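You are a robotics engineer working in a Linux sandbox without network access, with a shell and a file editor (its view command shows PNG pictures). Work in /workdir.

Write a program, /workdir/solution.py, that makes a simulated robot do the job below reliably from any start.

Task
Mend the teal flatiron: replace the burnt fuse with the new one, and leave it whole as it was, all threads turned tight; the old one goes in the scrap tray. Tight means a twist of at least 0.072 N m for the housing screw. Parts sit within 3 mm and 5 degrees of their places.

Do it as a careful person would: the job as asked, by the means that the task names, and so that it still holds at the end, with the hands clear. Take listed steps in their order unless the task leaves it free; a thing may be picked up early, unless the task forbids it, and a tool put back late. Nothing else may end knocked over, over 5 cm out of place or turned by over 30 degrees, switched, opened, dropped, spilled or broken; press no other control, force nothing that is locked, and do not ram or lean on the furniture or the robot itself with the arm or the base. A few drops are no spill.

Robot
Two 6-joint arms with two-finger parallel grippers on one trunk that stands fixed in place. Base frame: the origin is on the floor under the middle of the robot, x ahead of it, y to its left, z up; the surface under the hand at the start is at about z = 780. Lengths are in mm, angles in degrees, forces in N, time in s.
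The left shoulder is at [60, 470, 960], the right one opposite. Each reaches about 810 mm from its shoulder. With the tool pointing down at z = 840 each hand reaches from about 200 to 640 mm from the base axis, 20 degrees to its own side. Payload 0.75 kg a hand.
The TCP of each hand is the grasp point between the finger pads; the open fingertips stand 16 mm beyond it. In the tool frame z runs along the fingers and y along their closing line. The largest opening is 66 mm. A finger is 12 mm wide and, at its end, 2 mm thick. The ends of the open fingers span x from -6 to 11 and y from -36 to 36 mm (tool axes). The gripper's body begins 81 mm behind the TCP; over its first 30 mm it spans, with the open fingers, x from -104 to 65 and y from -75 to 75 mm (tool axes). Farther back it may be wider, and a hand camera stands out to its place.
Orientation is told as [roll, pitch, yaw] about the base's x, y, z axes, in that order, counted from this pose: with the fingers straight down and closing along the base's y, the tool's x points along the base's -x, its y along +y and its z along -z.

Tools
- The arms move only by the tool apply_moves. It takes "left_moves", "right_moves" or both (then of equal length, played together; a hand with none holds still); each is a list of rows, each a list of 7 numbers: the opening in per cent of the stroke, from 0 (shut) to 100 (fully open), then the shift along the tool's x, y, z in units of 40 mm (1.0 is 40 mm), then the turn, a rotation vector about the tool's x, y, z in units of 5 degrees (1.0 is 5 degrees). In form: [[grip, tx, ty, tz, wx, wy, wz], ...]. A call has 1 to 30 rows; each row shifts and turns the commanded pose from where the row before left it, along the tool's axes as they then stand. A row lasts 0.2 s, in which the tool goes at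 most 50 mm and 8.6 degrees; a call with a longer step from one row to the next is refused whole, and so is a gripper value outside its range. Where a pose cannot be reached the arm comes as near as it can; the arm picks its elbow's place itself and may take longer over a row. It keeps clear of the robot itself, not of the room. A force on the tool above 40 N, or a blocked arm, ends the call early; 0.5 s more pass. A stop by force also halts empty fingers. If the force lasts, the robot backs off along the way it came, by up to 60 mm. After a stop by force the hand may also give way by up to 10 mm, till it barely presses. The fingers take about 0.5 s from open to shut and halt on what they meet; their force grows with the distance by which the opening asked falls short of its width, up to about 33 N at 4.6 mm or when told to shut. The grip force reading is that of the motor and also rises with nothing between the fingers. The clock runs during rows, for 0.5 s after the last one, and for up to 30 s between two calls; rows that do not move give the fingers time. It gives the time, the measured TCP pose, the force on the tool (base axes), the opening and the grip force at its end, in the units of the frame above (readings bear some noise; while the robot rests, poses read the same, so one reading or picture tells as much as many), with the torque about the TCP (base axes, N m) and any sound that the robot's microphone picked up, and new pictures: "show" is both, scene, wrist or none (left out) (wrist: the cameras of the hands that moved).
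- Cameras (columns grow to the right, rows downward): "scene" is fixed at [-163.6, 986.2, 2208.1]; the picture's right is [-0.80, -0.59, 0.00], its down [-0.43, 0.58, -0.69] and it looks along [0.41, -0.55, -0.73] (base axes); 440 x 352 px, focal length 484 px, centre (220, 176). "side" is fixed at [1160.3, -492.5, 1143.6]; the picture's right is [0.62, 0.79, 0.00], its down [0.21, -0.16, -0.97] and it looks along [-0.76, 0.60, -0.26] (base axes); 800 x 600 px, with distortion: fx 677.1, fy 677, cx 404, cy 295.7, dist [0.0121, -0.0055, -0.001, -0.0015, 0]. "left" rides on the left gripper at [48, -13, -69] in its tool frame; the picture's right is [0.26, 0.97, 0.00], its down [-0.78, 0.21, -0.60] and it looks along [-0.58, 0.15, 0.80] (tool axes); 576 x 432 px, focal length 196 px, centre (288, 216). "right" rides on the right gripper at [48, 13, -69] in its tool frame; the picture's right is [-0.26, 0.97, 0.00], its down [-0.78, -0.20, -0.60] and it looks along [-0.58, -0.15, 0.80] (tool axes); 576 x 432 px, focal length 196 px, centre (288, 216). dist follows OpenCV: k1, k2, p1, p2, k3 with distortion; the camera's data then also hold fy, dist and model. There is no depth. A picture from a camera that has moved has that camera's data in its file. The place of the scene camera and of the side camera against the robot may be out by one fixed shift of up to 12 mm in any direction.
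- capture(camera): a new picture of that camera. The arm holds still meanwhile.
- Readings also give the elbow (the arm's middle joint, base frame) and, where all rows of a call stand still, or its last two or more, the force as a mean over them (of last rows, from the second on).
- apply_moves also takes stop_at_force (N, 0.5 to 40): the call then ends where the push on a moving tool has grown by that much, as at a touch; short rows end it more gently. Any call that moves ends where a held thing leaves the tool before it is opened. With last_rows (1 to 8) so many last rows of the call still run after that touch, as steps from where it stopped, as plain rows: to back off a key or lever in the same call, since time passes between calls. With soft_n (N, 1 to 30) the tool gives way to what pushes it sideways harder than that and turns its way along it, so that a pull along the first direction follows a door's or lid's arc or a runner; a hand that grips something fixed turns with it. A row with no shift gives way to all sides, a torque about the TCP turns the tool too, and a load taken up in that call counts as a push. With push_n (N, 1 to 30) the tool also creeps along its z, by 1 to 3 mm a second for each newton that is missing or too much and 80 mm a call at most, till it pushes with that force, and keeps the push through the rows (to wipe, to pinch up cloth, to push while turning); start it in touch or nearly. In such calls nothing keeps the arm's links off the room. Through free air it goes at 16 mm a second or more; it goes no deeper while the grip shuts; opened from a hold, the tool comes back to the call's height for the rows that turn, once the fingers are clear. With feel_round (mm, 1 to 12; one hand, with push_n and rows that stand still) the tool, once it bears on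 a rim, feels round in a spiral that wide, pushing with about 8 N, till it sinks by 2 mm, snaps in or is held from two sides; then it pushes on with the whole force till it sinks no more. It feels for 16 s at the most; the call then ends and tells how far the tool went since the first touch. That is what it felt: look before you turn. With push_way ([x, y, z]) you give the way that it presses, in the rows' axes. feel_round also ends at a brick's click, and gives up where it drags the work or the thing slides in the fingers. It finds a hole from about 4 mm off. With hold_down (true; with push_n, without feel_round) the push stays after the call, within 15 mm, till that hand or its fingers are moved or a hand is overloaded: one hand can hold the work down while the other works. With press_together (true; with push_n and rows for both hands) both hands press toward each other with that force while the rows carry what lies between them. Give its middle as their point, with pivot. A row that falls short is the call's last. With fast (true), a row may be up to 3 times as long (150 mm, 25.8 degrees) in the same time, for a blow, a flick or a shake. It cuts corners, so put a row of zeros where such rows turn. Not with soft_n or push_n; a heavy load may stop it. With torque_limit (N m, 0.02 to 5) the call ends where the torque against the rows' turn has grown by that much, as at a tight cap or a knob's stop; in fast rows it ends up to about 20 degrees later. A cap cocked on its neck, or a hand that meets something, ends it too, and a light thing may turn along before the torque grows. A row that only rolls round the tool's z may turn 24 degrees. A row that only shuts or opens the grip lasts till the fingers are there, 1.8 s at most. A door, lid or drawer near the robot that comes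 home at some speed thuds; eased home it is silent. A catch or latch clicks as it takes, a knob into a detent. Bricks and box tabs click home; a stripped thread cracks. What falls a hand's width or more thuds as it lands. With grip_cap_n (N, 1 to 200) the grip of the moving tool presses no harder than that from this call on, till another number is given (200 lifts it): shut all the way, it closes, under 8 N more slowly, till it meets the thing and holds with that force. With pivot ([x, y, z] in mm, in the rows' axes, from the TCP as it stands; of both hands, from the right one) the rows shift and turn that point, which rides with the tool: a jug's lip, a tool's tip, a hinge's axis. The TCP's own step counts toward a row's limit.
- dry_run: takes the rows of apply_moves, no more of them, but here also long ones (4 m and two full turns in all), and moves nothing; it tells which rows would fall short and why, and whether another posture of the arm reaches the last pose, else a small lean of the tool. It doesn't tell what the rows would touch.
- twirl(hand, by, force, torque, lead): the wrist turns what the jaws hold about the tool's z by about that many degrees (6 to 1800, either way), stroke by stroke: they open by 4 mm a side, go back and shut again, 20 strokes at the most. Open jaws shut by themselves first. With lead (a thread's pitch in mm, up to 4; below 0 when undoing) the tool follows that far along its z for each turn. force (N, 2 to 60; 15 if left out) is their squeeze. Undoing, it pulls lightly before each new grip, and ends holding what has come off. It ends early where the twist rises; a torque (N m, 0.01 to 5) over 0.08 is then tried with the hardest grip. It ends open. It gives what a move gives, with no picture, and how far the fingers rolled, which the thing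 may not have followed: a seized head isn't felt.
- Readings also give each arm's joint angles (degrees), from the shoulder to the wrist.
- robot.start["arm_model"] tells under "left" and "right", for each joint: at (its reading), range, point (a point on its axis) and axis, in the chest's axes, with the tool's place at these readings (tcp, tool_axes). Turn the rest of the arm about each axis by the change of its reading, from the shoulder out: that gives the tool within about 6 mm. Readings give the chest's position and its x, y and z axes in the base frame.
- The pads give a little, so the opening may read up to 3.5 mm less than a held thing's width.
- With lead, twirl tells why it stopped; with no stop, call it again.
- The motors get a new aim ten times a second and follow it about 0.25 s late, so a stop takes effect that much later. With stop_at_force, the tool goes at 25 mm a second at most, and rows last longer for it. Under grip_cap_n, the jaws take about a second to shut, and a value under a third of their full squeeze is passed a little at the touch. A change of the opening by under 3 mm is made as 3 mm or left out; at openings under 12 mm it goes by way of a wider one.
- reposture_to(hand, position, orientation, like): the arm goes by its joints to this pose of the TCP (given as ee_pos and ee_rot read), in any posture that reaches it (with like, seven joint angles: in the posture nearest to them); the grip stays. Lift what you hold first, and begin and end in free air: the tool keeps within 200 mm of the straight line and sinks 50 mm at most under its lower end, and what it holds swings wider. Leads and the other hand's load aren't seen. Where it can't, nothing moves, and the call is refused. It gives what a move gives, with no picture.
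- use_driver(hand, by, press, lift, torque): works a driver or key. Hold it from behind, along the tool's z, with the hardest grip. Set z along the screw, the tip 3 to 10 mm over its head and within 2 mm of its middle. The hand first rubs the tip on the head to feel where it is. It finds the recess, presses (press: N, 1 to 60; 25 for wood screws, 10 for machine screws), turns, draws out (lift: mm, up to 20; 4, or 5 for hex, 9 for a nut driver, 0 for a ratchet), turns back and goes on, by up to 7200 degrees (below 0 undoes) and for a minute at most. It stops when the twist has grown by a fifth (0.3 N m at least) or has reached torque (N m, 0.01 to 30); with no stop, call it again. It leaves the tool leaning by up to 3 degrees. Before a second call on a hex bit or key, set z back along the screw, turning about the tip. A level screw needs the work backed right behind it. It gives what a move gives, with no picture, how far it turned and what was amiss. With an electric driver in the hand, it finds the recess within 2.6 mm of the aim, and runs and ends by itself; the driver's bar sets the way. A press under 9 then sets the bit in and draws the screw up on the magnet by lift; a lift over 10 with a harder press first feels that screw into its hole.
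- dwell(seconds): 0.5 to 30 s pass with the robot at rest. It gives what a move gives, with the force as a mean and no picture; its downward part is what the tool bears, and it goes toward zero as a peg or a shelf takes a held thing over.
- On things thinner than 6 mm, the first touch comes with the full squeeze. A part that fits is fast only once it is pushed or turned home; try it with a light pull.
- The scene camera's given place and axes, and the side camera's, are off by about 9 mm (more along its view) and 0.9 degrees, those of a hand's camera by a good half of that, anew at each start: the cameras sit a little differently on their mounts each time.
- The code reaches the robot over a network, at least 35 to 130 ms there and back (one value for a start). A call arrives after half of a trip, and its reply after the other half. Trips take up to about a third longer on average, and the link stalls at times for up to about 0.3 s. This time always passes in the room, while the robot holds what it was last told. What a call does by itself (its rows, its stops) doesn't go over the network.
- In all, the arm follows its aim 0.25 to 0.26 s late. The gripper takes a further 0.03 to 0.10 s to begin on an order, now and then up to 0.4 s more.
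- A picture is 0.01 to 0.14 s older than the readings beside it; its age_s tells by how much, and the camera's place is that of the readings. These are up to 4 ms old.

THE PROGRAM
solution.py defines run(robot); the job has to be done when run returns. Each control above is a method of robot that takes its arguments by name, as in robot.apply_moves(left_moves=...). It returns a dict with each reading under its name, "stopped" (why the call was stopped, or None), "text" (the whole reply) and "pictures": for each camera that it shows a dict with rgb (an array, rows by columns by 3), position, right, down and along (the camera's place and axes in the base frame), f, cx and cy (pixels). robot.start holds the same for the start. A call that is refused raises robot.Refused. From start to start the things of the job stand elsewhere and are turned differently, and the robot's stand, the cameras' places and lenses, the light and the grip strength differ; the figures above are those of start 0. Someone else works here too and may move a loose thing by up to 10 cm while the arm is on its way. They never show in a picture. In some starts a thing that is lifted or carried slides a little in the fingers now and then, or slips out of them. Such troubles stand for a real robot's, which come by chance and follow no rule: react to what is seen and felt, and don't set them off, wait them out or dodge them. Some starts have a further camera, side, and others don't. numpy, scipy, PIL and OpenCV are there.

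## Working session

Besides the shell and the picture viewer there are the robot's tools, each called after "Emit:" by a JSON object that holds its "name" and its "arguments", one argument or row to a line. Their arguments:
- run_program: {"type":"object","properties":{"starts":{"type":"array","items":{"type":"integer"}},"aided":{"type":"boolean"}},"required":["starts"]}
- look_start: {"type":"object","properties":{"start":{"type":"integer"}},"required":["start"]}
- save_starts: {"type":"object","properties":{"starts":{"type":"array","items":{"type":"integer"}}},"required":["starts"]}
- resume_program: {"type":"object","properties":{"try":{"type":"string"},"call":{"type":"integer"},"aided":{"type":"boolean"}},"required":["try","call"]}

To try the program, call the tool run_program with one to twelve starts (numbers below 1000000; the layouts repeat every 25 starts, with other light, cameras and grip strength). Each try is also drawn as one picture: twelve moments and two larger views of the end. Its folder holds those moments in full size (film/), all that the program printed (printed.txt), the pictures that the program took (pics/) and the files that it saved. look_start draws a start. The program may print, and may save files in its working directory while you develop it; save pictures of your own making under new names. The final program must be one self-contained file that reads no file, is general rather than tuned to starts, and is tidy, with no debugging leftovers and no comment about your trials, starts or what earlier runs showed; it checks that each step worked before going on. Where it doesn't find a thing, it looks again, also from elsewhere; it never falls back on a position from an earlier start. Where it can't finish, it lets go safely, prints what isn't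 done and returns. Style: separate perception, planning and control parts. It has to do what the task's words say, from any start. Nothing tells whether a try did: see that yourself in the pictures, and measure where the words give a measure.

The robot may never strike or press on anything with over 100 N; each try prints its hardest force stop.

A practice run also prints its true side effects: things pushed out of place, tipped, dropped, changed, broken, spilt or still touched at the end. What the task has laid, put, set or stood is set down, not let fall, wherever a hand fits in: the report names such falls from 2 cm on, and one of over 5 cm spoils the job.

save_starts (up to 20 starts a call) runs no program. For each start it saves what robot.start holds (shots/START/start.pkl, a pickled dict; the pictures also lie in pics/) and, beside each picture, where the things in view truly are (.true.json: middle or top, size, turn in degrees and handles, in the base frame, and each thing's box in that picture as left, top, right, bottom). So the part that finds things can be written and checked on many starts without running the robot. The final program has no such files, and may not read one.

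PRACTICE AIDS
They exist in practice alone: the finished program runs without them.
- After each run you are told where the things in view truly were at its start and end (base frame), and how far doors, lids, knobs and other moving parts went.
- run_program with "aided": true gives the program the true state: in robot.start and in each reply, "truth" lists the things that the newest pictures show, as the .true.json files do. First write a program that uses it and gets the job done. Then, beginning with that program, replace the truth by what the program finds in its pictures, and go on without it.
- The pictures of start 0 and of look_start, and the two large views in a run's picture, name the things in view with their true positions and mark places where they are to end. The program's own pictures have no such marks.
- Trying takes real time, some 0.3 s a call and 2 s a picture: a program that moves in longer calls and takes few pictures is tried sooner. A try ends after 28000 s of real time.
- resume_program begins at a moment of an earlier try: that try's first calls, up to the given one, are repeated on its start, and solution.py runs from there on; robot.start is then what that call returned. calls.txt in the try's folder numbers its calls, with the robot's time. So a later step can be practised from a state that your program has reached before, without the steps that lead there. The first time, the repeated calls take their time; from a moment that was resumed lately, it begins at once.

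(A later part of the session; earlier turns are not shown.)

```bash
cd /workdir && ls && wc -l src/*.py
```

```text
__pycache__
bak
data
dev
mock
pics
runs
shots
solution.py
src
start0
v
   127 src/a_geometry.py
    43 src/b_calib.py
   193 src/c_shapes.py
   519 src/c_vision.py
   491 src/d_plan.py
   252 src/e_arm.py
   803 src/f_job.py
  2428 total
```

```bash
cd /workdir && cat src/f_job.py
```

```text
class Job:
    """The steps of the repair."""

    TRIES = 8
    THREAD, PITCH = 6.15, 0.8
    STROKE_OPENING, LIGHT_GRIP, CRADLE_OPENING, WIDE_OPENING = 13.5, 5.5, 18.0, 30.0
    HEAVY, PINCH = 7.3, 2.0

    def __init__(self, robot):
        self.arms = [Arm(robot, side) for side in ("left", "right")]
        self.parts = iron_parts()
        whole = [SOLEPLATE, BURNT_FUSE, SKIRT, TANK, HOUSING, *HEADS.values(), NEEDLE, HEEL]
        self.bench = Bench(Thing(whole, frame((430, 60, 790)), "iron"))
        self.iron, self.tray = self.bench.iron, Thing([TRAY], np.eye(4), "scrap tray")
        self.planner = Planner(self.bench, self.arms)
        self.at_work = list(self.arms)
        self.held = self.grip = self.helper = self.fallen = None
        self.parked = []
        self.out = dict.fromkeys(SCREWS, 0.0)

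    def steps(self):
        heel, housing, tank, skirt, old, new, needle = self.parts.values()
        return [
            ("find the iron, the new fuse and the scrap tray", self.survey),
            ("take the heel rest off", lambda: self.take_off(heel, [housing, tank, skirt])),
            ("free the needle", lambda: self.free_needle(needle)),
            ("undo the nose screw", lambda: self.undo("nose")),
            ("undo the rear screw", lambda: self.undo("rear")),
            ("take the housing off", lambda: self.open_up(housing, [tank, skirt])),
            ("take the tank off", lambda: self.take_off(tank, [skirt])),
            ("take the skirt off", lambda: self.take_off(skirt, [])),
            ("put the burnt fuse in the scrap tray", lambda: self.scrap(old)),
            ("fit the new fuse", lambda: self.put_on(new)),
            ("put the skirt on", lambda: self.put_on(skirt)),
            ("put the tank on", lambda: self.put_on(tank)),
            ("put the housing on", lambda: self.put_on(housing)),
            ("turn the nose screw tight", lambda: self.do_up("nose")),
            ("turn the rear screw tight", lambda: self.do_up("rear")),
            ("push the needle home", lambda: self.seat_needle(needle)),
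            ("put the heel rest on", lambda: self.put_on(heel))]

    def run(self):
        steps = self.steps()
        try:
            while steps:
                self.attempt(steps[0][1])
                steps.pop(0)
        except (Stuck, self.arms[0].robot.Refused) as trouble:
            print("Stopped:", trouble)
            print("Not done:", "; ".join(name for name, _ in steps))
        try:
            self.let_go()
            self.use(None)
        except (Mishap, Stuck) as trouble:
            print("The hands are not at rest:", trouble)

    def attempt(self, step):
        for tries_left in range(self.TRIES)[::-1]:
            try:
                self.let_go()
                self.recover()
                return step()
            except Mishap as mishap:
                if not tries_left:
                    raise Stuck(mishap)

    # Moving

    def use(self, arm):
        """Sends the other arm to rest, unless it holds the iron."""
        for other in [other for other in self.at_work if other not in (arm, self.helper)]:
            self.travel(other, rest_pose(other))
            self.at_work.remove(other)
        if arm and arm not in self.at_work:
            self.at_work.append(arm)

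    def travel(self, arm, goal):
        carrying = self.held and self.grip.arm is arm
        path = self.planner.route(arm, goal, *((self.held, self.grip.pose) if carrying else ()))
        if path is None:
            raise Mishap("no clear way for the %s hand" % arm.side)
        self.check(arm, arm.follow(path))
        arm.resync()

    def check(self, arm, stopped=None):
        """Makes sure that a move went through and that what is carried is still there."""
        if self.held and self.grip.arm is arm:
            self.held.pose = arm.pose @ inverse(self.grip.pose)
            if arm.gap < self.grip.hold.width - 4:
                self.lost()
        if stopped:
            arm.resync()
            raise Mishap(stopped)

    def lost(self):
        part, arm = self.held, self.grip.arm
        self.held, self.fallen = None, part
        self.back_off(arm)
        raise Mishap("the %s slipped from the fingers" % part.name)

    def back_off(self, arm, height=45):
        arm.resync()
        self.check(arm, arm.line(within_reach(arm, raised(arm.pose, height)), 12))

    # Looking

    def look(self, arm, pose=None):
        if pose is not None:
            self.use(arm)
            self.travel(arm, pose)
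        view = arm.view()
        arm.gains = arm.gains * view.balance(self.bench.board, self.bench.others())
        return view

    def chart(self, arm, pose):
        """Looks from a pose with the hand wide open, and notes where the board is bare."""
        arm.opening = arm.STROKE
        view = self.look(arm, pose)
        self.bench.map.update(view, self.bench.others())
        return view

    def overviews(self, points):
        """Views from above of one point after another."""
        for point, turned in points:
            for arm in self.planner.nearest_first(point):
                pose = self.planner.overview(arm, point, turned=turned)
                if pose is not None:
                    yield self.chart(arm, pose)
                    break

    def search(self, thing, near, spread=70.0):
        """Looks for a thing round a place, and then farther and farther from it."""
        def wanted(places):
            return 1 / (1 + (np.linalg.norm(places - near, axis=1) / spread) ** 4)

        for arm, pose, point in itertools.islice(self.planner.lookouts(wanted, 170, self.at_work), 12):
            view = self.chart(arm, pose)
            guess = thing.at(self.bench.laid(thing, point, 0))
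            found = candidates([view], guess, self.bench.board, self.bench.others(thing), 170, thing.headings)
            for score, pose in found[:2]:
                if score > max(0.35, 0.8 * found[0][0]) and self.inspect(thing, pose):
                    return
        raise Stuck("the %s is nowhere to be seen" % thing.name)

    def inspect(self, thing, pose):
        """Looks from close by whether a thing lies about at a pose."""
        known, thing.pose = thing.pose, pose
        for arm, pose in self.planner.close_ups(thing, self.at_work)[:1]:
            if self.bench.seek(thing, [self.look(arm, pose)], 25, thing.headings):
                return True
        thing.pose = known
        return False

    def locate(self, thing, arm, tool, opening):
        """Looks at a thing from over the pose at which the hand is to work on it."""
        before, arm.opening = thing.pose, opening
        pose = self.planner.vantage(arm, thing, tool, opening)
        if pose is None:
            raise Mishap("no place to look from")
        view = self.look(arm, pose)
        if not (self.bench.confirm(thing, [view]) or self.bench.seek(thing, [view], 40, range(-24, 25, 8))):
            if thing in self.parts.values():
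                self.fallen = thing
            else:
                self.search(thing, thing.place)
            raise Mishap("the %s is not where it had been" % thing.name)
        if np.linalg.norm(thing.place - apply(before, thing.middle)) > 9 or abs(offset(before, thing.pose)[5]) > 7:
            raise Mishap("the %s has moved" % thing.name)

    def recover(self):
        """Finds a part that has slipped or been moved. It may be back in its seat, or lie askew."""
        part, iron = self.fallen, self.iron
        if part is None:
            return
        board = self.bench.board.pose[2, 3]
        foot = np.clip(part.pose[2, 3] + part.foot, board, board + POST_TOP)
        part.pose = self.bench.laid(part, part.place, heading(part.pose), foot)
        views = [self.chart(arm, pose) for arm, pose in self.planner.close_ups(part, self.at_work, 160)[:3]]
        seats = part.seats(iron.pose)
        if not self.bench.seek_fallen(part, views, seats):
            part.pose, part.askew = self.bench.laid(part, part.place, heading(part.pose)), False
            self.search(part, part.place)
        self.fallen = None
        self.parked = [other for other in self.parked if other is not part]
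        gaps = [np.abs(offset(part.pose, seat)) for seat in seats]
        if not part.snap and any((gap < (9, 9, 3, 2, 2, 5)).all() for gap in gaps):
            self.count_as_seated(part)
        self.bench.confirm(iron, views)

    def survey(self):
        for arm in self.arms:
            arm.resync()
        self.find_iron()
        views = [view for arm in self.at_work + [arm for arm in self.arms if arm not in self.at_work]
                 for view in self.calibrate(arm)]
        for view in views:
            self.bench.map.update(view, [self.iron])
        self.bench.loose = []
        for thing in (self.tray, self.parts["new fuse"]):
            self.search(thing, apply(self.bench.board.pose, (-200, -50, 0)), 170)
            self.bench.loose.append(thing)

    def find_iron(self):
        for x, y in ((430, 90), (430, -90), (450, 300), (450, -300), (560, 120), (560, -120), (300, 0)):
            point = np.array([x, y, 800.0])
            arm = self.planner.nearest_first(point)[0]
            self.use(arm)
            self.iron.pose = self.bench.board.pose = frame((x, y, 790))
            for radius in (220, 70):
                pose = within_reach(arm, aimed(point, 270, 22, bearing(arm, point)))
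                self.check(arm, arm.line(pose, 30))
                view = arm.view()
                view.balance(self.bench.board, [self.iron])
                if not self.bench.seek(self.iron, [view], radius, spread=Bench.UNSURE, reaches=Bench.FAR):
                    break
                point = self.iron.place * (1, 1, 0) + (0, 0, 800)
                self.iron.pose = self.bench.laid(self.iron, point, heading(self.iron.pose))
            else:
                self.bench.board.pose = self.iron.pose
                return
        raise Stuck("the iron is nowhere to be seen")

    def calibrate(self, arm):
        """Learns an arm's errors from views of the iron, the board and its own fingers."""
        first = not any(other.calibration.values.any() for other in self.arms)
        board, iron, views, found = self.bench.board, self.iron, [], []
        free = (15, 15, 8, 0.01, 0.01, 4) if first else (0.01,) * 6
        for k, pose in enumerate(self.planner.calibration_poses(arm, 8)):
            arm.opening = (66.0, 36.0, 66.0, 16.0)[k % 4]
            view, known = self.look(arm, pose), iron.pose
            if self.bench.seek(iron, [view], 50, (-6, 0, 6), Bench.UNSURE, Bench.FAR):
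                views.append(view)
                found += self.bench.sighting(iron, [view], Bench.UNSURE, reaches=(3, 2)).outlines
                iron.pose = known
                calibrate(arm.calibration, [found], [], [iron], [free], 30)
                calibrate(arm.calibration, [found], [], [iron], [free], 3)
                board.pose = iron.pose if first else board.pose
        if len(views) < 5:
            raise Mishap("too few views of the iron")
        for reach, finger_reach in ((8, 14), (6, 10), (4, 6), (3, 4), (2, 3), (2, 2)):
            outlines = [[Outline(view, thing, [other] + view.fingers).search(reach) for view in views]
                        for thing, other in ((iron, board), (board, iron))]
            fingers = [(Outline(view, view.fingers[k], [view.fingers[1 - k]]).search(finger_reach), k)
                       for view in views for k in (0, 1)]
            calibrate(arm.calibration, outlines, fingers, [iron, board], [free, free], 0.5 * finger_reach)
            if first:
                board.pose = raised(board.pose, iron.pose[2, 3] - board.pose[2, 3])
        if self.bench.sighting(iron, views, (0.01,) * 6, reaches=(2,)).quality < 0.6:
            raise Mishap("the views of the iron do not agree")
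        arm.doubt = 0.0
        return views

    # Taking and putting

    def pick(self, part, grip):
        """Grips a part where it lies or sits and lifts it clear."""
        if part in self.bench.loose:
            self.close_on(part, grip)
            height = self.planner.way_up(part)[-1, 2]
            self.held, self.grip, part.askew = part, grip, False
            return self.back_off(grip.arm, height)
        with self.steadied(grip):
            self.close_on(self.iron, grip)
            self.draw_out(part, grip)

    @contextlib.contextmanager
    def steadied(self, grip):
        """Has the other hand hold the iron down meanwhile, if the grip calls for it."""
        if grip.helper is None:
            yield
            return
        arm, tool = grip.helper
        self.locate(self.iron, arm, self.iron.pose @ tool, 20)
        tool, arm.opening = self.iron.pose @ tool, 0.0
        try:
            self.check(arm, arm.line(raised(tool, 30)))
            self.check(arm, arm.line(raised(tool, 10), 6))
            height, bears = arm.sink(tool, beyond=7, step=4, bearing=8, free=0.0)
            if not bears or abs(height) > 5:
                raise Mishap("the %s hand does not get to hold the iron" % arm.side)
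            self.helper, self.bench.hands = arm, [Thing([OTHER_HAND], arm.pose)]
            yield
        finally:
            self.helper, self.bench.hands = None, []
            self.back_off(arm)
            self.use(grip.arm)

    def draw_out(self, part, grip):
        """Lifts a gripped part out of the iron; puts it back if the iron hangs on it."""
        arm, start = grip.arm, grip.arm.pose
        part.pose = self.iron.pose
        self.iron.shapes = [shape for shape in self.iron.shapes if shape not in part.shapes]
        self.bench.loose.append(part)
        self.held, self.grip = part, grip
        if HOUSING in part.shapes:
            arm.rise(start, 10)
        stopped = arm.line(raised(start, 20), 3)
        caught = part.latched = part.latched and not arm.popped
        self.check(arm, stopped)
        if HOUSING in part.shapes:
            self.weigh_up()
            caught = np.linalg.norm(offset(grip.pose, self.grip.pose)[3:]) > 4
        for shift in self.planner.way_out(part):
            if not caught and arm.force[2] > -self.HEAVY:
                self.check(arm, arm.line(shifted(start, shift), 5))
        if caught or arm.force[2] < -self.HEAVY:
            arm.sink(start, step=5, free=0.0)
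            self.leave_in_seat()
            raise Caught("the %s does not come free" % part.name)

    def leave_in_seat(self):
        part = self.held
        self.release()
        self.count_as_seated(part)

    def count_as_seated(self, part):
        part.askew = False
        self.bench.loose.remove(part)
        self.iron.shapes += part.shapes

    def recheck(self, arm, thing):
        if not self.bench.confirm(thing, [self.look(arm)], Bench.CLOSE):
            self.back_off(arm, 25)
            raise Mishap("the %s is not where it was" % thing.name)

    def close_on(self, thing, grip):
        arm, hold = grip.arm, grip.hold
< truncated lines 330-482 >
...It feels round for them, with a new aim from
        above after every few tries. At the very last try, screws that miss their posts are left for later.
        """
        arm = self.grip.arm
        for first in range(0, 16, 4):
            tries = [np.zeros(3)] + spiral(12)[first:first + 4]
            if all(any(self.insert(part, gate, turned, aside * gate.play, len(tries) > 1) for aside in tries)
                   for gate in part.gates):
                return
            top = shifted(self.iron.pose @ turned, self.planner.way_out(part)[-1] + (0, 0, 6))
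            self.check(arm, arm.line(top @ self.grip.pose, 5))
        raise Mishap("the %s does not go in" % part.name)

    def take_aim(self, turned):
        """Measures the held part and the iron in one view. Returns the tool's pose that seats the part."""
        view = self.weigh_up()
        for scale, reaches in ((1, (8, 5, 3, 2)), (4, (18, 12, 8, 5, 3, 2))):
            spread = np.multiply((1.5, 1.5, 0.5, 0.2, 0.2, 1), (scale, scale, 1, 1, 1, scale))
            seen = self.bench.sighting(self.iron, [view], spread, reaches=reaches)
            if seen.quality > 0.55 and seen.count > 60:
                self.iron.pose = seen.pose
                break
        if apply(self.grip.pose, TIP_CORNERS)[:, 2].min() < HOLDER_TOP + 0.5:
            self.held.holds = [hold._replace(floor=hold.floor + 0.7) for hold in self.held.holds]
            raise Mishap("the fingertips would meet the holder before the %s is home" % self.held.name)
        return self.tool_for(self.iron.pose @ turned)

    def insert(self, part, gate, turned, aside, watched):
        """Lowers the held part through a gate, and after the last one into its seat. Returns whether it went."""
        arm, housing = self.grip.arm, HOUSING in part.shapes
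        tool = shifted(self.take_aim(turned), aside)
        focus = apply(inverse(self.grip.pose), gate.point)
        if arm.pose[2, 3] - tool[2, 3] > gate.height + 9:
            self.check(arm, arm.line(raised(tool, gate.height + 8), 4))
        self.check(arm, arm.thread(raised(tool, gate.height), focus, np.clip(70 / part.size, 0.25, 0.8), gate.through))
        arm.sounds = ""
        if gate is not part.gates[-1]:
            went = not arm.sink(raised(tool, gate.height - 9), focus=focus)[1] and self.needle_enters()
        elif housing and watched and not self.screws_enter():
            went = False
        else:
            height, bears = arm.sink(tool, beyond=4.0, bearing=6, focus=focus)
            self.check(arm)
            went = height < 3.5 and bears and self.snap_in(arm, part.snap)
        if not went:
            arm.resync()
            if housing:
                arm.rise(tool, gate.height + 2)
            self.check(arm, arm.line(raised(tool, gate.height + 9), 4))
        return went

    def snap_in(self, arm, force):
        """Pushes what is under the hand home, if it takes a push. Returns whether it is home."""
        for more in (0, 6, 12) if force else ():
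            if "snap" not in arm.sounds:
                arm.press(force + more)
        return not force or "snap" in arm.sounds

    def watch(self, x):
        """The free hand's view from the side of a spot on the held housing's deck, or None if it gets none."""
        self.check(self.grip.arm)
        other = next(arm for arm in self.arms if arm is not self.grip.arm)
        other.opening = other.STROKE
        pose = self.planner.side_view(other, self.held, self.grip, x)
        if pose is None or self.planner.route(other, pose) is None:
            return None
        if other not in self.at_work:
            self.at_work.append(other)
        if np.linalg.norm(offset(other.pose, pose)) > 12:
            self.travel(other, pose)
        return other.view()

    def needle_enters(self):
        """Whether the needle has gone down with the housing, rather than been left standing on the tank."""
        view = self.watch(NEEDLE_X)
        housing = view and self.bench.seen_beside(self.held, view)
        lift = housing and find_knob(view, housing)
        return lift is None or lift < 4

    def screws_enter(self):
        """Whether both screws have found their posts.

        The housing is lowered just so far that their heads show it. Any lower, a screw that missed would topple
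        and wedge in its hole.
        """
        arm, waiting = self.grip.arm, list(SCREWS.values())
        for _ in range(4):
            heights = {}
            for x in waiting:
                view = self.watch(x)
                height, lift = view and self.bench.screw_lift(self.held, view, x) or (0, 0)
                if lift > 1.3:
                    return False
                if height > 5.8:
                    heights[x] = height
            if not heights:
                break
            waiting = sorted(heights, key=heights.get)
            lowest = apply(inverse(self.grip.pose), (waiting[0], 0, DECK))
            self.check(arm, arm.creep(lowest, heights[waiting[0]] - 5.6))
        return True

    # The needle

    def free_needle(self, needle):
        """Pulls the needle out of its catch and leaves it in the housing."""
        self.any_grip(needle)
        grip = next(self.planner.steadied_first(needle, self.planner.first_grips(needle)))
        arm = grip.arm
        with self.steadied(grip):
            self.close_on(self.iron, grip)
            tool = arm.pose
            self.check(arm, arm.line(raised(tool, 12), 3))
            free = arm.popped or grip.helper is not None and arm.force[2] > -5
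            arm.sink(raised(tool, 3 * free), step=5)
            arm.grip(grip.hold.opening)
            self.back_off(arm)
        if not free:
            raise Mishap("the needle does not come free")
        self.iron.shapes = [LOOSE_NEEDLE if shape is NEEDLE else shape for shape in self.iron.shapes]
        self.parts["housing"].shapes = [HOUSING, LOOSE_NEEDLE]

    def seat_needle(self, needle):
        self.iron.shapes = [NEEDLE if shape is LOOSE_NEEDLE else shape for shape in self.iron.shapes]
        grip = self.any_grip(needle)
        arm = grip.arm
        self.locate(self.iron, arm, self.iron.pose @ grip.pose, 20)
        top = apply(self.iron.pose, (NEEDLE_X, 0, NEEDLE.high[2]))
        tool = frame(top, (self.iron.pose @ grip.pose)[:3, :3]) @ frame((-PAD_X, 0, -TIP_Z))
        arm.opening = 6.0
        self.check(arm, arm.line(raised(tool, 14), 10))
        arm.settle(raised(tool, 14), 0.8, 3)
        arm.sounds = ""
        height, _ = arm.sink(tool, beyond=4.0)
        home = height < 6 and self.snap_in(arm, needle.snap)
        self.back_off(arm)
        if not home:
            raise Mishap("the needle does not snap home")

    # The screws

    def rise(self, end):
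        return self.PITCH * np.clip(self.out[end], 0, self.THREAD)

    def at_screw(self, stance, roll=0.0, ahead=0.7):
        return stance_pose(stance, self.iron.pose, roll, self.rise(stance.end), ahead)

    def stand_over(self, end):
        """Brings a hand over a screw, and stands the screw up if it leans in its hole."""
        stance = self.planner.turning_stance(end)
        if stance is None:
            raise Stuck("the %s screw is out of reach" % end)
        arm = stance.arm
        self.iron.shapes = [shape for shape in self.iron.shapes if shape is not HEADS[end]]
        self.locate(self.iron, arm, self.at_screw(stance), self.WIDE_OPENING)
        self.check(arm, arm.line(raised(self.at_screw(stance), 26), 12))
        for _ in range(7):
            self.check(arm, arm.line(raised(self.at_screw(stance), 16), 6))
            arm.grip(self.WIDE_OPENING, 1)
            leaning = self.sight_screw(stance)
            if leaning is None:
                arm.opening = self.STROKE_OPENING + 2
                return stance
            self.stand_up(stance, leaning)
        self.back_off(arm, 25)
        raise Mishap("the %s screw does not stand in its hole" % end)

    def sight_screw(self, stance):
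        """Corrects the iron's pose from a view of a screw. Returns how far its head leans aside, or None."""
        view = self.look(stance.arm)
        known = self.bench.confirm(self.iron, [view], Bench.CLOSE)
        place = apply(self.iron.pose, (SCREWS[stance.end], 0, DECK + HEAD_MIDDLE + self.rise(stance.end)))
        shift = find_head(view, Thing([HOUSING], self.iron.pose), place, np.eye(3)[:2])
        if shift is not None and np.linalg.norm(shift) < 2.5:
            self.iron.pose = shifted(self.iron.pose, (*shift, 0))
        elif not known:
            self.back_off(stance.arm, 25)
            raise Mishap("the %s screw is not where it was" % stance.end)
        elif shift is not None and self.out[stance.end] > self.THREAD - 1:
            return np.r_[shift, 0]
        return None

    def stand_up(self, stance, leaning):
        """Pinches the head of a loose screw that leans in its hole and leads it over the hole.

        A screw that leans far has its tip on the post's rim. Its head is led on, which levers the tip off the rim.
        """
        arm = stance.arm
        past = -unit(leaning) * np.clip(np.linalg.norm(leaning) - 3.3, 0.8, 4.5)
        tool = self.planner.cradle(stance, [leaning, past], self.CRADLE_OPENING)
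        if tool is None:
            self.back_off(arm, 25)
            raise Mishap("the fingers have no room at the %s screw" % stance.end)
        arm.opening = self.CRADLE_OPENING
        self.travel(arm, raised(shifted(tool, leaning), 14))
        self.ready(stance, shifted(tool, leaning), 3)
        arm.resync()
        tool = raised(tool, arm.pose[2, 3] - tool[2, 3])
        with arm.pinching(self.PINCH):
            arm.glide(shifted(tool, past))
        self.back_off(arm, 16)
        self.travel(arm, raised(self.at_screw(stance), 16))

    def astray(self, arm, tool):
        """Whether the fingers stand too far from a screw's middle for a good grip."""
        error = offset(arm.pose, tool)
        return np.linalg.norm(error[:2]) > 1.7 or np.linalg.norm(error[3:]) > 2.5

    def ready(self, stance, tool, bearing):
        """Brings the open fingers round the screw's head and lets them touch the deck."""
        arm = stance.arm
        for _ in range(4):
            height = arm.pose[2, 3] - tool[2, 3]
            if height > 4 or self.astray(arm, tool):
                over = raised(tool, max(height, 4))
                arm.resync()
                self.check(arm, arm.line(over))
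                arm.settle(over, 0.7, 2.5, tries=4)
            height, bears = arm.sink(tool, beyond=6, step=2.5, bearing=bearing, free=0.0)
            if height > 3.3:
                break
            if bears and not self.astray(arm, tool):
                return
        self.back_off(arm, 25)
        raise Mishap("the fingers do not get round the %s screw" % stance.end)

    def roll_to(self, stance, roll):
        stance.arm.roll(roll - turn_of(inverse(self.at_screw(stance)) @ stance.arm.pose)[2], rest=0)

    def turn_screw(self, stance, goal, hard=False):
        """Strokes until a screw should be so many turns out.

        A free thread is run with a light grip, just off the deck. Hard strokes are short and bear on the deck.
        """
        arm, end, misses = stance.arm, stance.end, 0
        sense = np.sign(self.out[end] - goal)
        swing, ahead, shut = (12 * sense, 2.0, 0.0) if hard else (stance.swing * sense, 0.7, self.LIGHT_GRIP)
        self.roll_to(stance, swing)
        while sense * (self.out[end] - goal) > 0:
            tool = self.at_screw(stance, swing, ahead)
            if hard or misses or self.astray(arm, tool) or arm.pose[2, 3] - tool[2, 3] > 1.3:
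                self.ready(stance, tool, 5 if hard else 3)
            if not hard:
                arm.resync()
            for _ in range(1 if hard else 5):
                stopped = arm.strokes(3, 2 * swing, self.STROKE_OPENING, shut)
                misses = misses + 1 if stopped or not 6.5 < arm.gap < 10 else 0
                self.out[end] -= (not misses) * 6 * swing / 360 * 0.92 * np.cos(np.radians(stance.lean)) ** 2
                if misses or sense * (self.out[end] - goal) <= 0 or self.astray(arm, self.at_screw(stance, swing)):
                    break
            arm.grip(self.STROKE_OPENING, 1)
            if self.sight_screw(stance) is not None or misses > 3:
                self.back_off(arm, 25)
                raise Mishap("the fingers do not get the %s screw" % end)

    def resists(self, stance, sense):
        """Whether a screw holds out against two of three firm turns one way."""
        arm, stops = stance.arm, 0
        self.roll_to(stance, -11 * sense)
        self.ready(stance, self.at_screw(stance, -11 * sense, 2.0), 3)
        for tried in range(1, 4):
            arm.resync()
            arm.grip(0, 3)
            stops += 6.5 < arm.gap < 10 and "torque" in (arm.roll(22 * sense, torque_limit=0.02) or "")
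            arm.grip(self.STROKE_OPENING, 1)
            if 2 in (stops, tried - stops):
                break
            self.roll_to(stance, -11 * sense)
        return stops == 2

    def stands_out(self, stance, height):
        """Feels whether a screw's head reaches to a height over the deck."""
        arm, over = stance.arm, raised(self.at_screw(stance, ahead=2.0), height)
        arm.resync()
        self.check(arm, arm.line(over))
        arm.settle(over, 0.8, 0.6)
        arm.grip(self.LIGHT_GRIP, 3)
        there = arm.gap > 6.5
        arm.grip(self.STROKE_OPENING)
        return there

    def undo(self, end):
        free = self.THREAD + 1.2
        if self.out[end] >= free:
            return
        stance = self.stand_over(end)
        for _ in range(4 if self.out[end] < 1 else 0):
            self.turn_screw(stance, self.out[end] + 0.25, hard=True)
            if not self.resists(stance, -1):
                break
            self.out[end] = 0.0
        self.turn_screw(stance, free)
        out = self.stands_out(stance, 5.5)
        self.back_off(stance.arm, 25)
        if not out:
            self.out[end] = 0.0
            raise Mishap("the %s screw has not come out" % end)

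    def do_up(self, end):
        self.out[end] = np.clip(self.out[end], 0, self.THREAD)
        stance = self.stand_over(end)
        for goal in -0.3 - 0.7 * np.arange(6):
            self.turn_screw(stance, goal)
            if self.resists(stance, 1):
                break
        self.turn_screw(stance, self.out[end] - 0.9, hard=True)
        tight = self.resists(stance, 1)
        out = self.stands_out(stance, 4.5)
        self.back_off(stance.arm, 25)
        if out or not tight:
            self.out[end] = self.THREAD * out
            raise Mishap("the %s screw has not gone tight" % end)
        self.iron.shapes.append(HEADS[end])


def spiral(count):
    """Small shifts to try, the nearest first."""
    return [np.sqrt(k) * np.array([np.cos(2.4 * k), np.sin(2.4 * k), 0]) for k in range(count)]


def run(robot):
    Job(robot).run()
```

```bash
cd /workdir && sed -n 328,484p src/f_job.py
```

```text
    def close_on(self, thing, grip):
        arm, hold = grip.arm, grip.hold
        arm.sounds = ""
        self.locate(thing, arm, thing.pose @ grip.pose, hold.opening)
        up = thing.pose[:3, 2] if thing.askew else UP
        self.check(arm, arm.line(shifted(thing.pose @ grip.pose, 30 * up)))
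        self.check(arm, arm.line(shifted(thing.pose @ grip.pose, 18 * up), 6))
        self.recheck(arm, thing)
        tool = thing.pose @ grip.pose
        arm.settle(shifted(tool, 18 * up), 0.7, 3)
        height, _ = arm.sink(tool, step=6, up=up)
        if height < 2.5:
            arm.settle(tool, 0.5, 0.8 if hold.floor else 1.2, tries=4)
            arm.grip(0, 3)
            if abs(arm.gap - hold.width) < 2.5:
                return
            arm.grip(hold.opening)
        self.back_off(arm)
        raise Mishap("the fingers did not get hold")

    def weigh_up(self):
        """Measures how the held part lies in the fingers. Returns the view."""
        part, grip = self.held, self.grip
        self.check(grip.arm)
        view = self.look(grip.arm)
        closing = np.abs(grip.pose[:3, 1])
        spread = np.r_[3 - 2.3 * closing, 2 + 4 * closing]
        for scale, reaches in ((1, (8, 5, 3, 2)), (2.5, (20, 14, 9, 5, 3, 2))):
            seen = self.bench.sighting(part, [view], spread * scale, reaches=reaches, pivot=np.array(grip.hold.touch))
            if seen.quality > 0.5:
                part.pose = seen.pose
                self.grip = grip._replace(pose=inverse(seen.pose) @ view.tool)
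                break
        return view

    def release(self):
        """Opens the fingers, draws the hand up and leaves the part where the hand had it."""
        part, grip, arm = self.held, self.grip, self.grip.arm
        self.check(arm)
        self.held = None
        arm.resync()
        arm.grip(grip.hold.opening, 3)
        self.back_off(arm)

    def set_down(self, pose):
        """Stands the held part at a pose on the board or in the tray."""
        part, arm = self.held, self.grip.arm
        self.use(arm)
        self.travel(arm, within_reach(arm, raised(pose, 48) @ self.grip.pose))
        self.weigh_up()
        tool = self.tool_for(pose)
        self.check(arm, arm.line(raised(tool, 16), 8))
        height, _ = arm.sink(tool, beyond=2.0, step=5, bearing=4)
        if height > 7:
            self.back_off(arm)
            raise Mishap("the spot for the %s is taken" % part.name)
        grip = self.grip
        self.release()
        part.pose = pose
        self.locate(part, arm, tool, grip.hold.opening)

    def tool_for(self, pose):
        """The tool's pose that brings the held part to a pose, or to its place if the arm cannot turn it so."""
        tool = pose @ self.grip.pose
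        if reachable(self.grip.arm, raised(tool, 15), 604):
            return tool
        touch = np.array(self.grip.hold.touch)
        return pose @ frame(touch) @ frame(rotation=self.grip.rotation) @ frame(-apply(inverse(self.grip.pose), touch))

    def let_go(self):
        """Stands what the hand still holds on the nearest free spot."""
        if self.held:
            part, grip = self.held, self.grip
            self.back_off(grip.arm, 20)
            spots = self.planner.spots(part, self.bench.others(part))
            for pose in sorted(spots, key=lambda spot: np.linalg.norm(offset(part.pose, spot))):
                if self.planner.can_hold(grip, part, pose, self.planner.LIFT, self.planner.obstacles(part)):
                    return self.set_down(pose)
            raise Stuck("no room to set the %s down" % part.name)

    def take_off(self, part, next_parts):
        if part in self.parked:
            grip = self.any_grip(part)
            return self.locate(part, grip.arm, part.pose @ grip.pose, grip.hold.opening)
        later = [self.parts["burnt fuse"], self.parts["new fuse"]]
        move = self.planner.parking([part] + next_parts, later)
        if move:
            list(self.overviews([(apply(move.pose, part.middle), 0)]))
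            move = self.planner.parking([part] + next_parts, later)
        if not move:
            list(self.overviews([(apply(self.bench.board.pose, (x, -60, 0)), 0) for x in (-250, 0, 250)]))
            raise Mishap("no room for the " + part.name)
        self.pick(part, move.grip)
        self.parked.append(part)
        self.set_down(move.pose)

    def open_up(self, housing, next_parts):
        """Takes the housing off. If a screw holds it, or it drops back, both screws are seen to again."""
        for end in () if housing in self.bench.loose else SCREWS:
            self.undo(end)
        try:
            self.take_off(housing, next_parts)
        except Mishap as mishap:
            if self.fallen or isinstance(mishap, Caught):
                self.out = dict.fromkeys(SCREWS, self.THREAD + (1.0 if self.fallen else -0.5))
            raise

    def any_grip(self, part):
        grips = self.planner.first_grips(part)
        if not grips:
            raise Stuck("the %s is out of reach" % part.name)
        return grips[0]

    def bring(self, part, goals, way):
        """Gets a part into a grip that reaches one of its goals, by way of the board if need be."""
        for _ in range(3):
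            move, direct = self.planner.carry(part, goals, way)
            if move is None:
                raise Mishap("no grip takes the %s to its place" % part.name)
            self.pick(part, move.grip)
            if direct:
                return move.pose
            self.set_down(move.pose)
        raise Mishap("the %s does not get within reach" % part.name)

    def scrap(self, fuse):
        for view in self.overviews([(self.tray.place, 0)]):
            if not self.bench.confirm(self.tray, [view], (8, 8, 0.7, 0.3, 0.3, 6)):
                self.search(self.tray, self.tray.place)
        floor = self.tray.pose[2, 3] + TRAY_FLOOR
        goals = [self.bench.laid(fuse, self.tray.place, heading(self.tray.pose) + yaw, floor) for yaw in range(0, 360, 30)]
        self.set_down(self.bring(fuse, goals, self.planner.LIFT))

    def put_on(self, part):
        if part not in self.bench.loose:
            grip = self.any_grip(part)
            return self.locate(self.iron, grip.arm, self.iron.pose @ grip.pose, grip.hold.opening)
        way = self.planner.way_out(part)
        turned = inverse(self.iron.pose) @ self.bring(part, part.seats(self.iron.pose), way)
        arm = self.grip.arm
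        self.travel(arm, shifted(self.iron.pose @ turned, way[-1] + (0, 0, 6)) @ self.grip.pose)
        try:
            self.fit(part, turned)
        except Mishap:
            if self.held:
                self.check(arm, arm.line(shifted(self.iron.pose @ turned, way[-1]) @ self.grip.pose, 5))
                self.let_go()
                self.locate(self.iron, arm, self.iron.pose @ turned @ self.grip.pose, arm.STROKE)
            raise
        tool = arm.pose
        self.leave_in_seat()
        self.locate(self.iron, arm, tool, self.grip.hold.opening)

    def fit(self, part, turned):
        """Takes the held part through its gates and into its seat. It feels round for them, with a new aim from
        above after every few tries. At the very last try, screws that miss their posts are left for later.
        """
```

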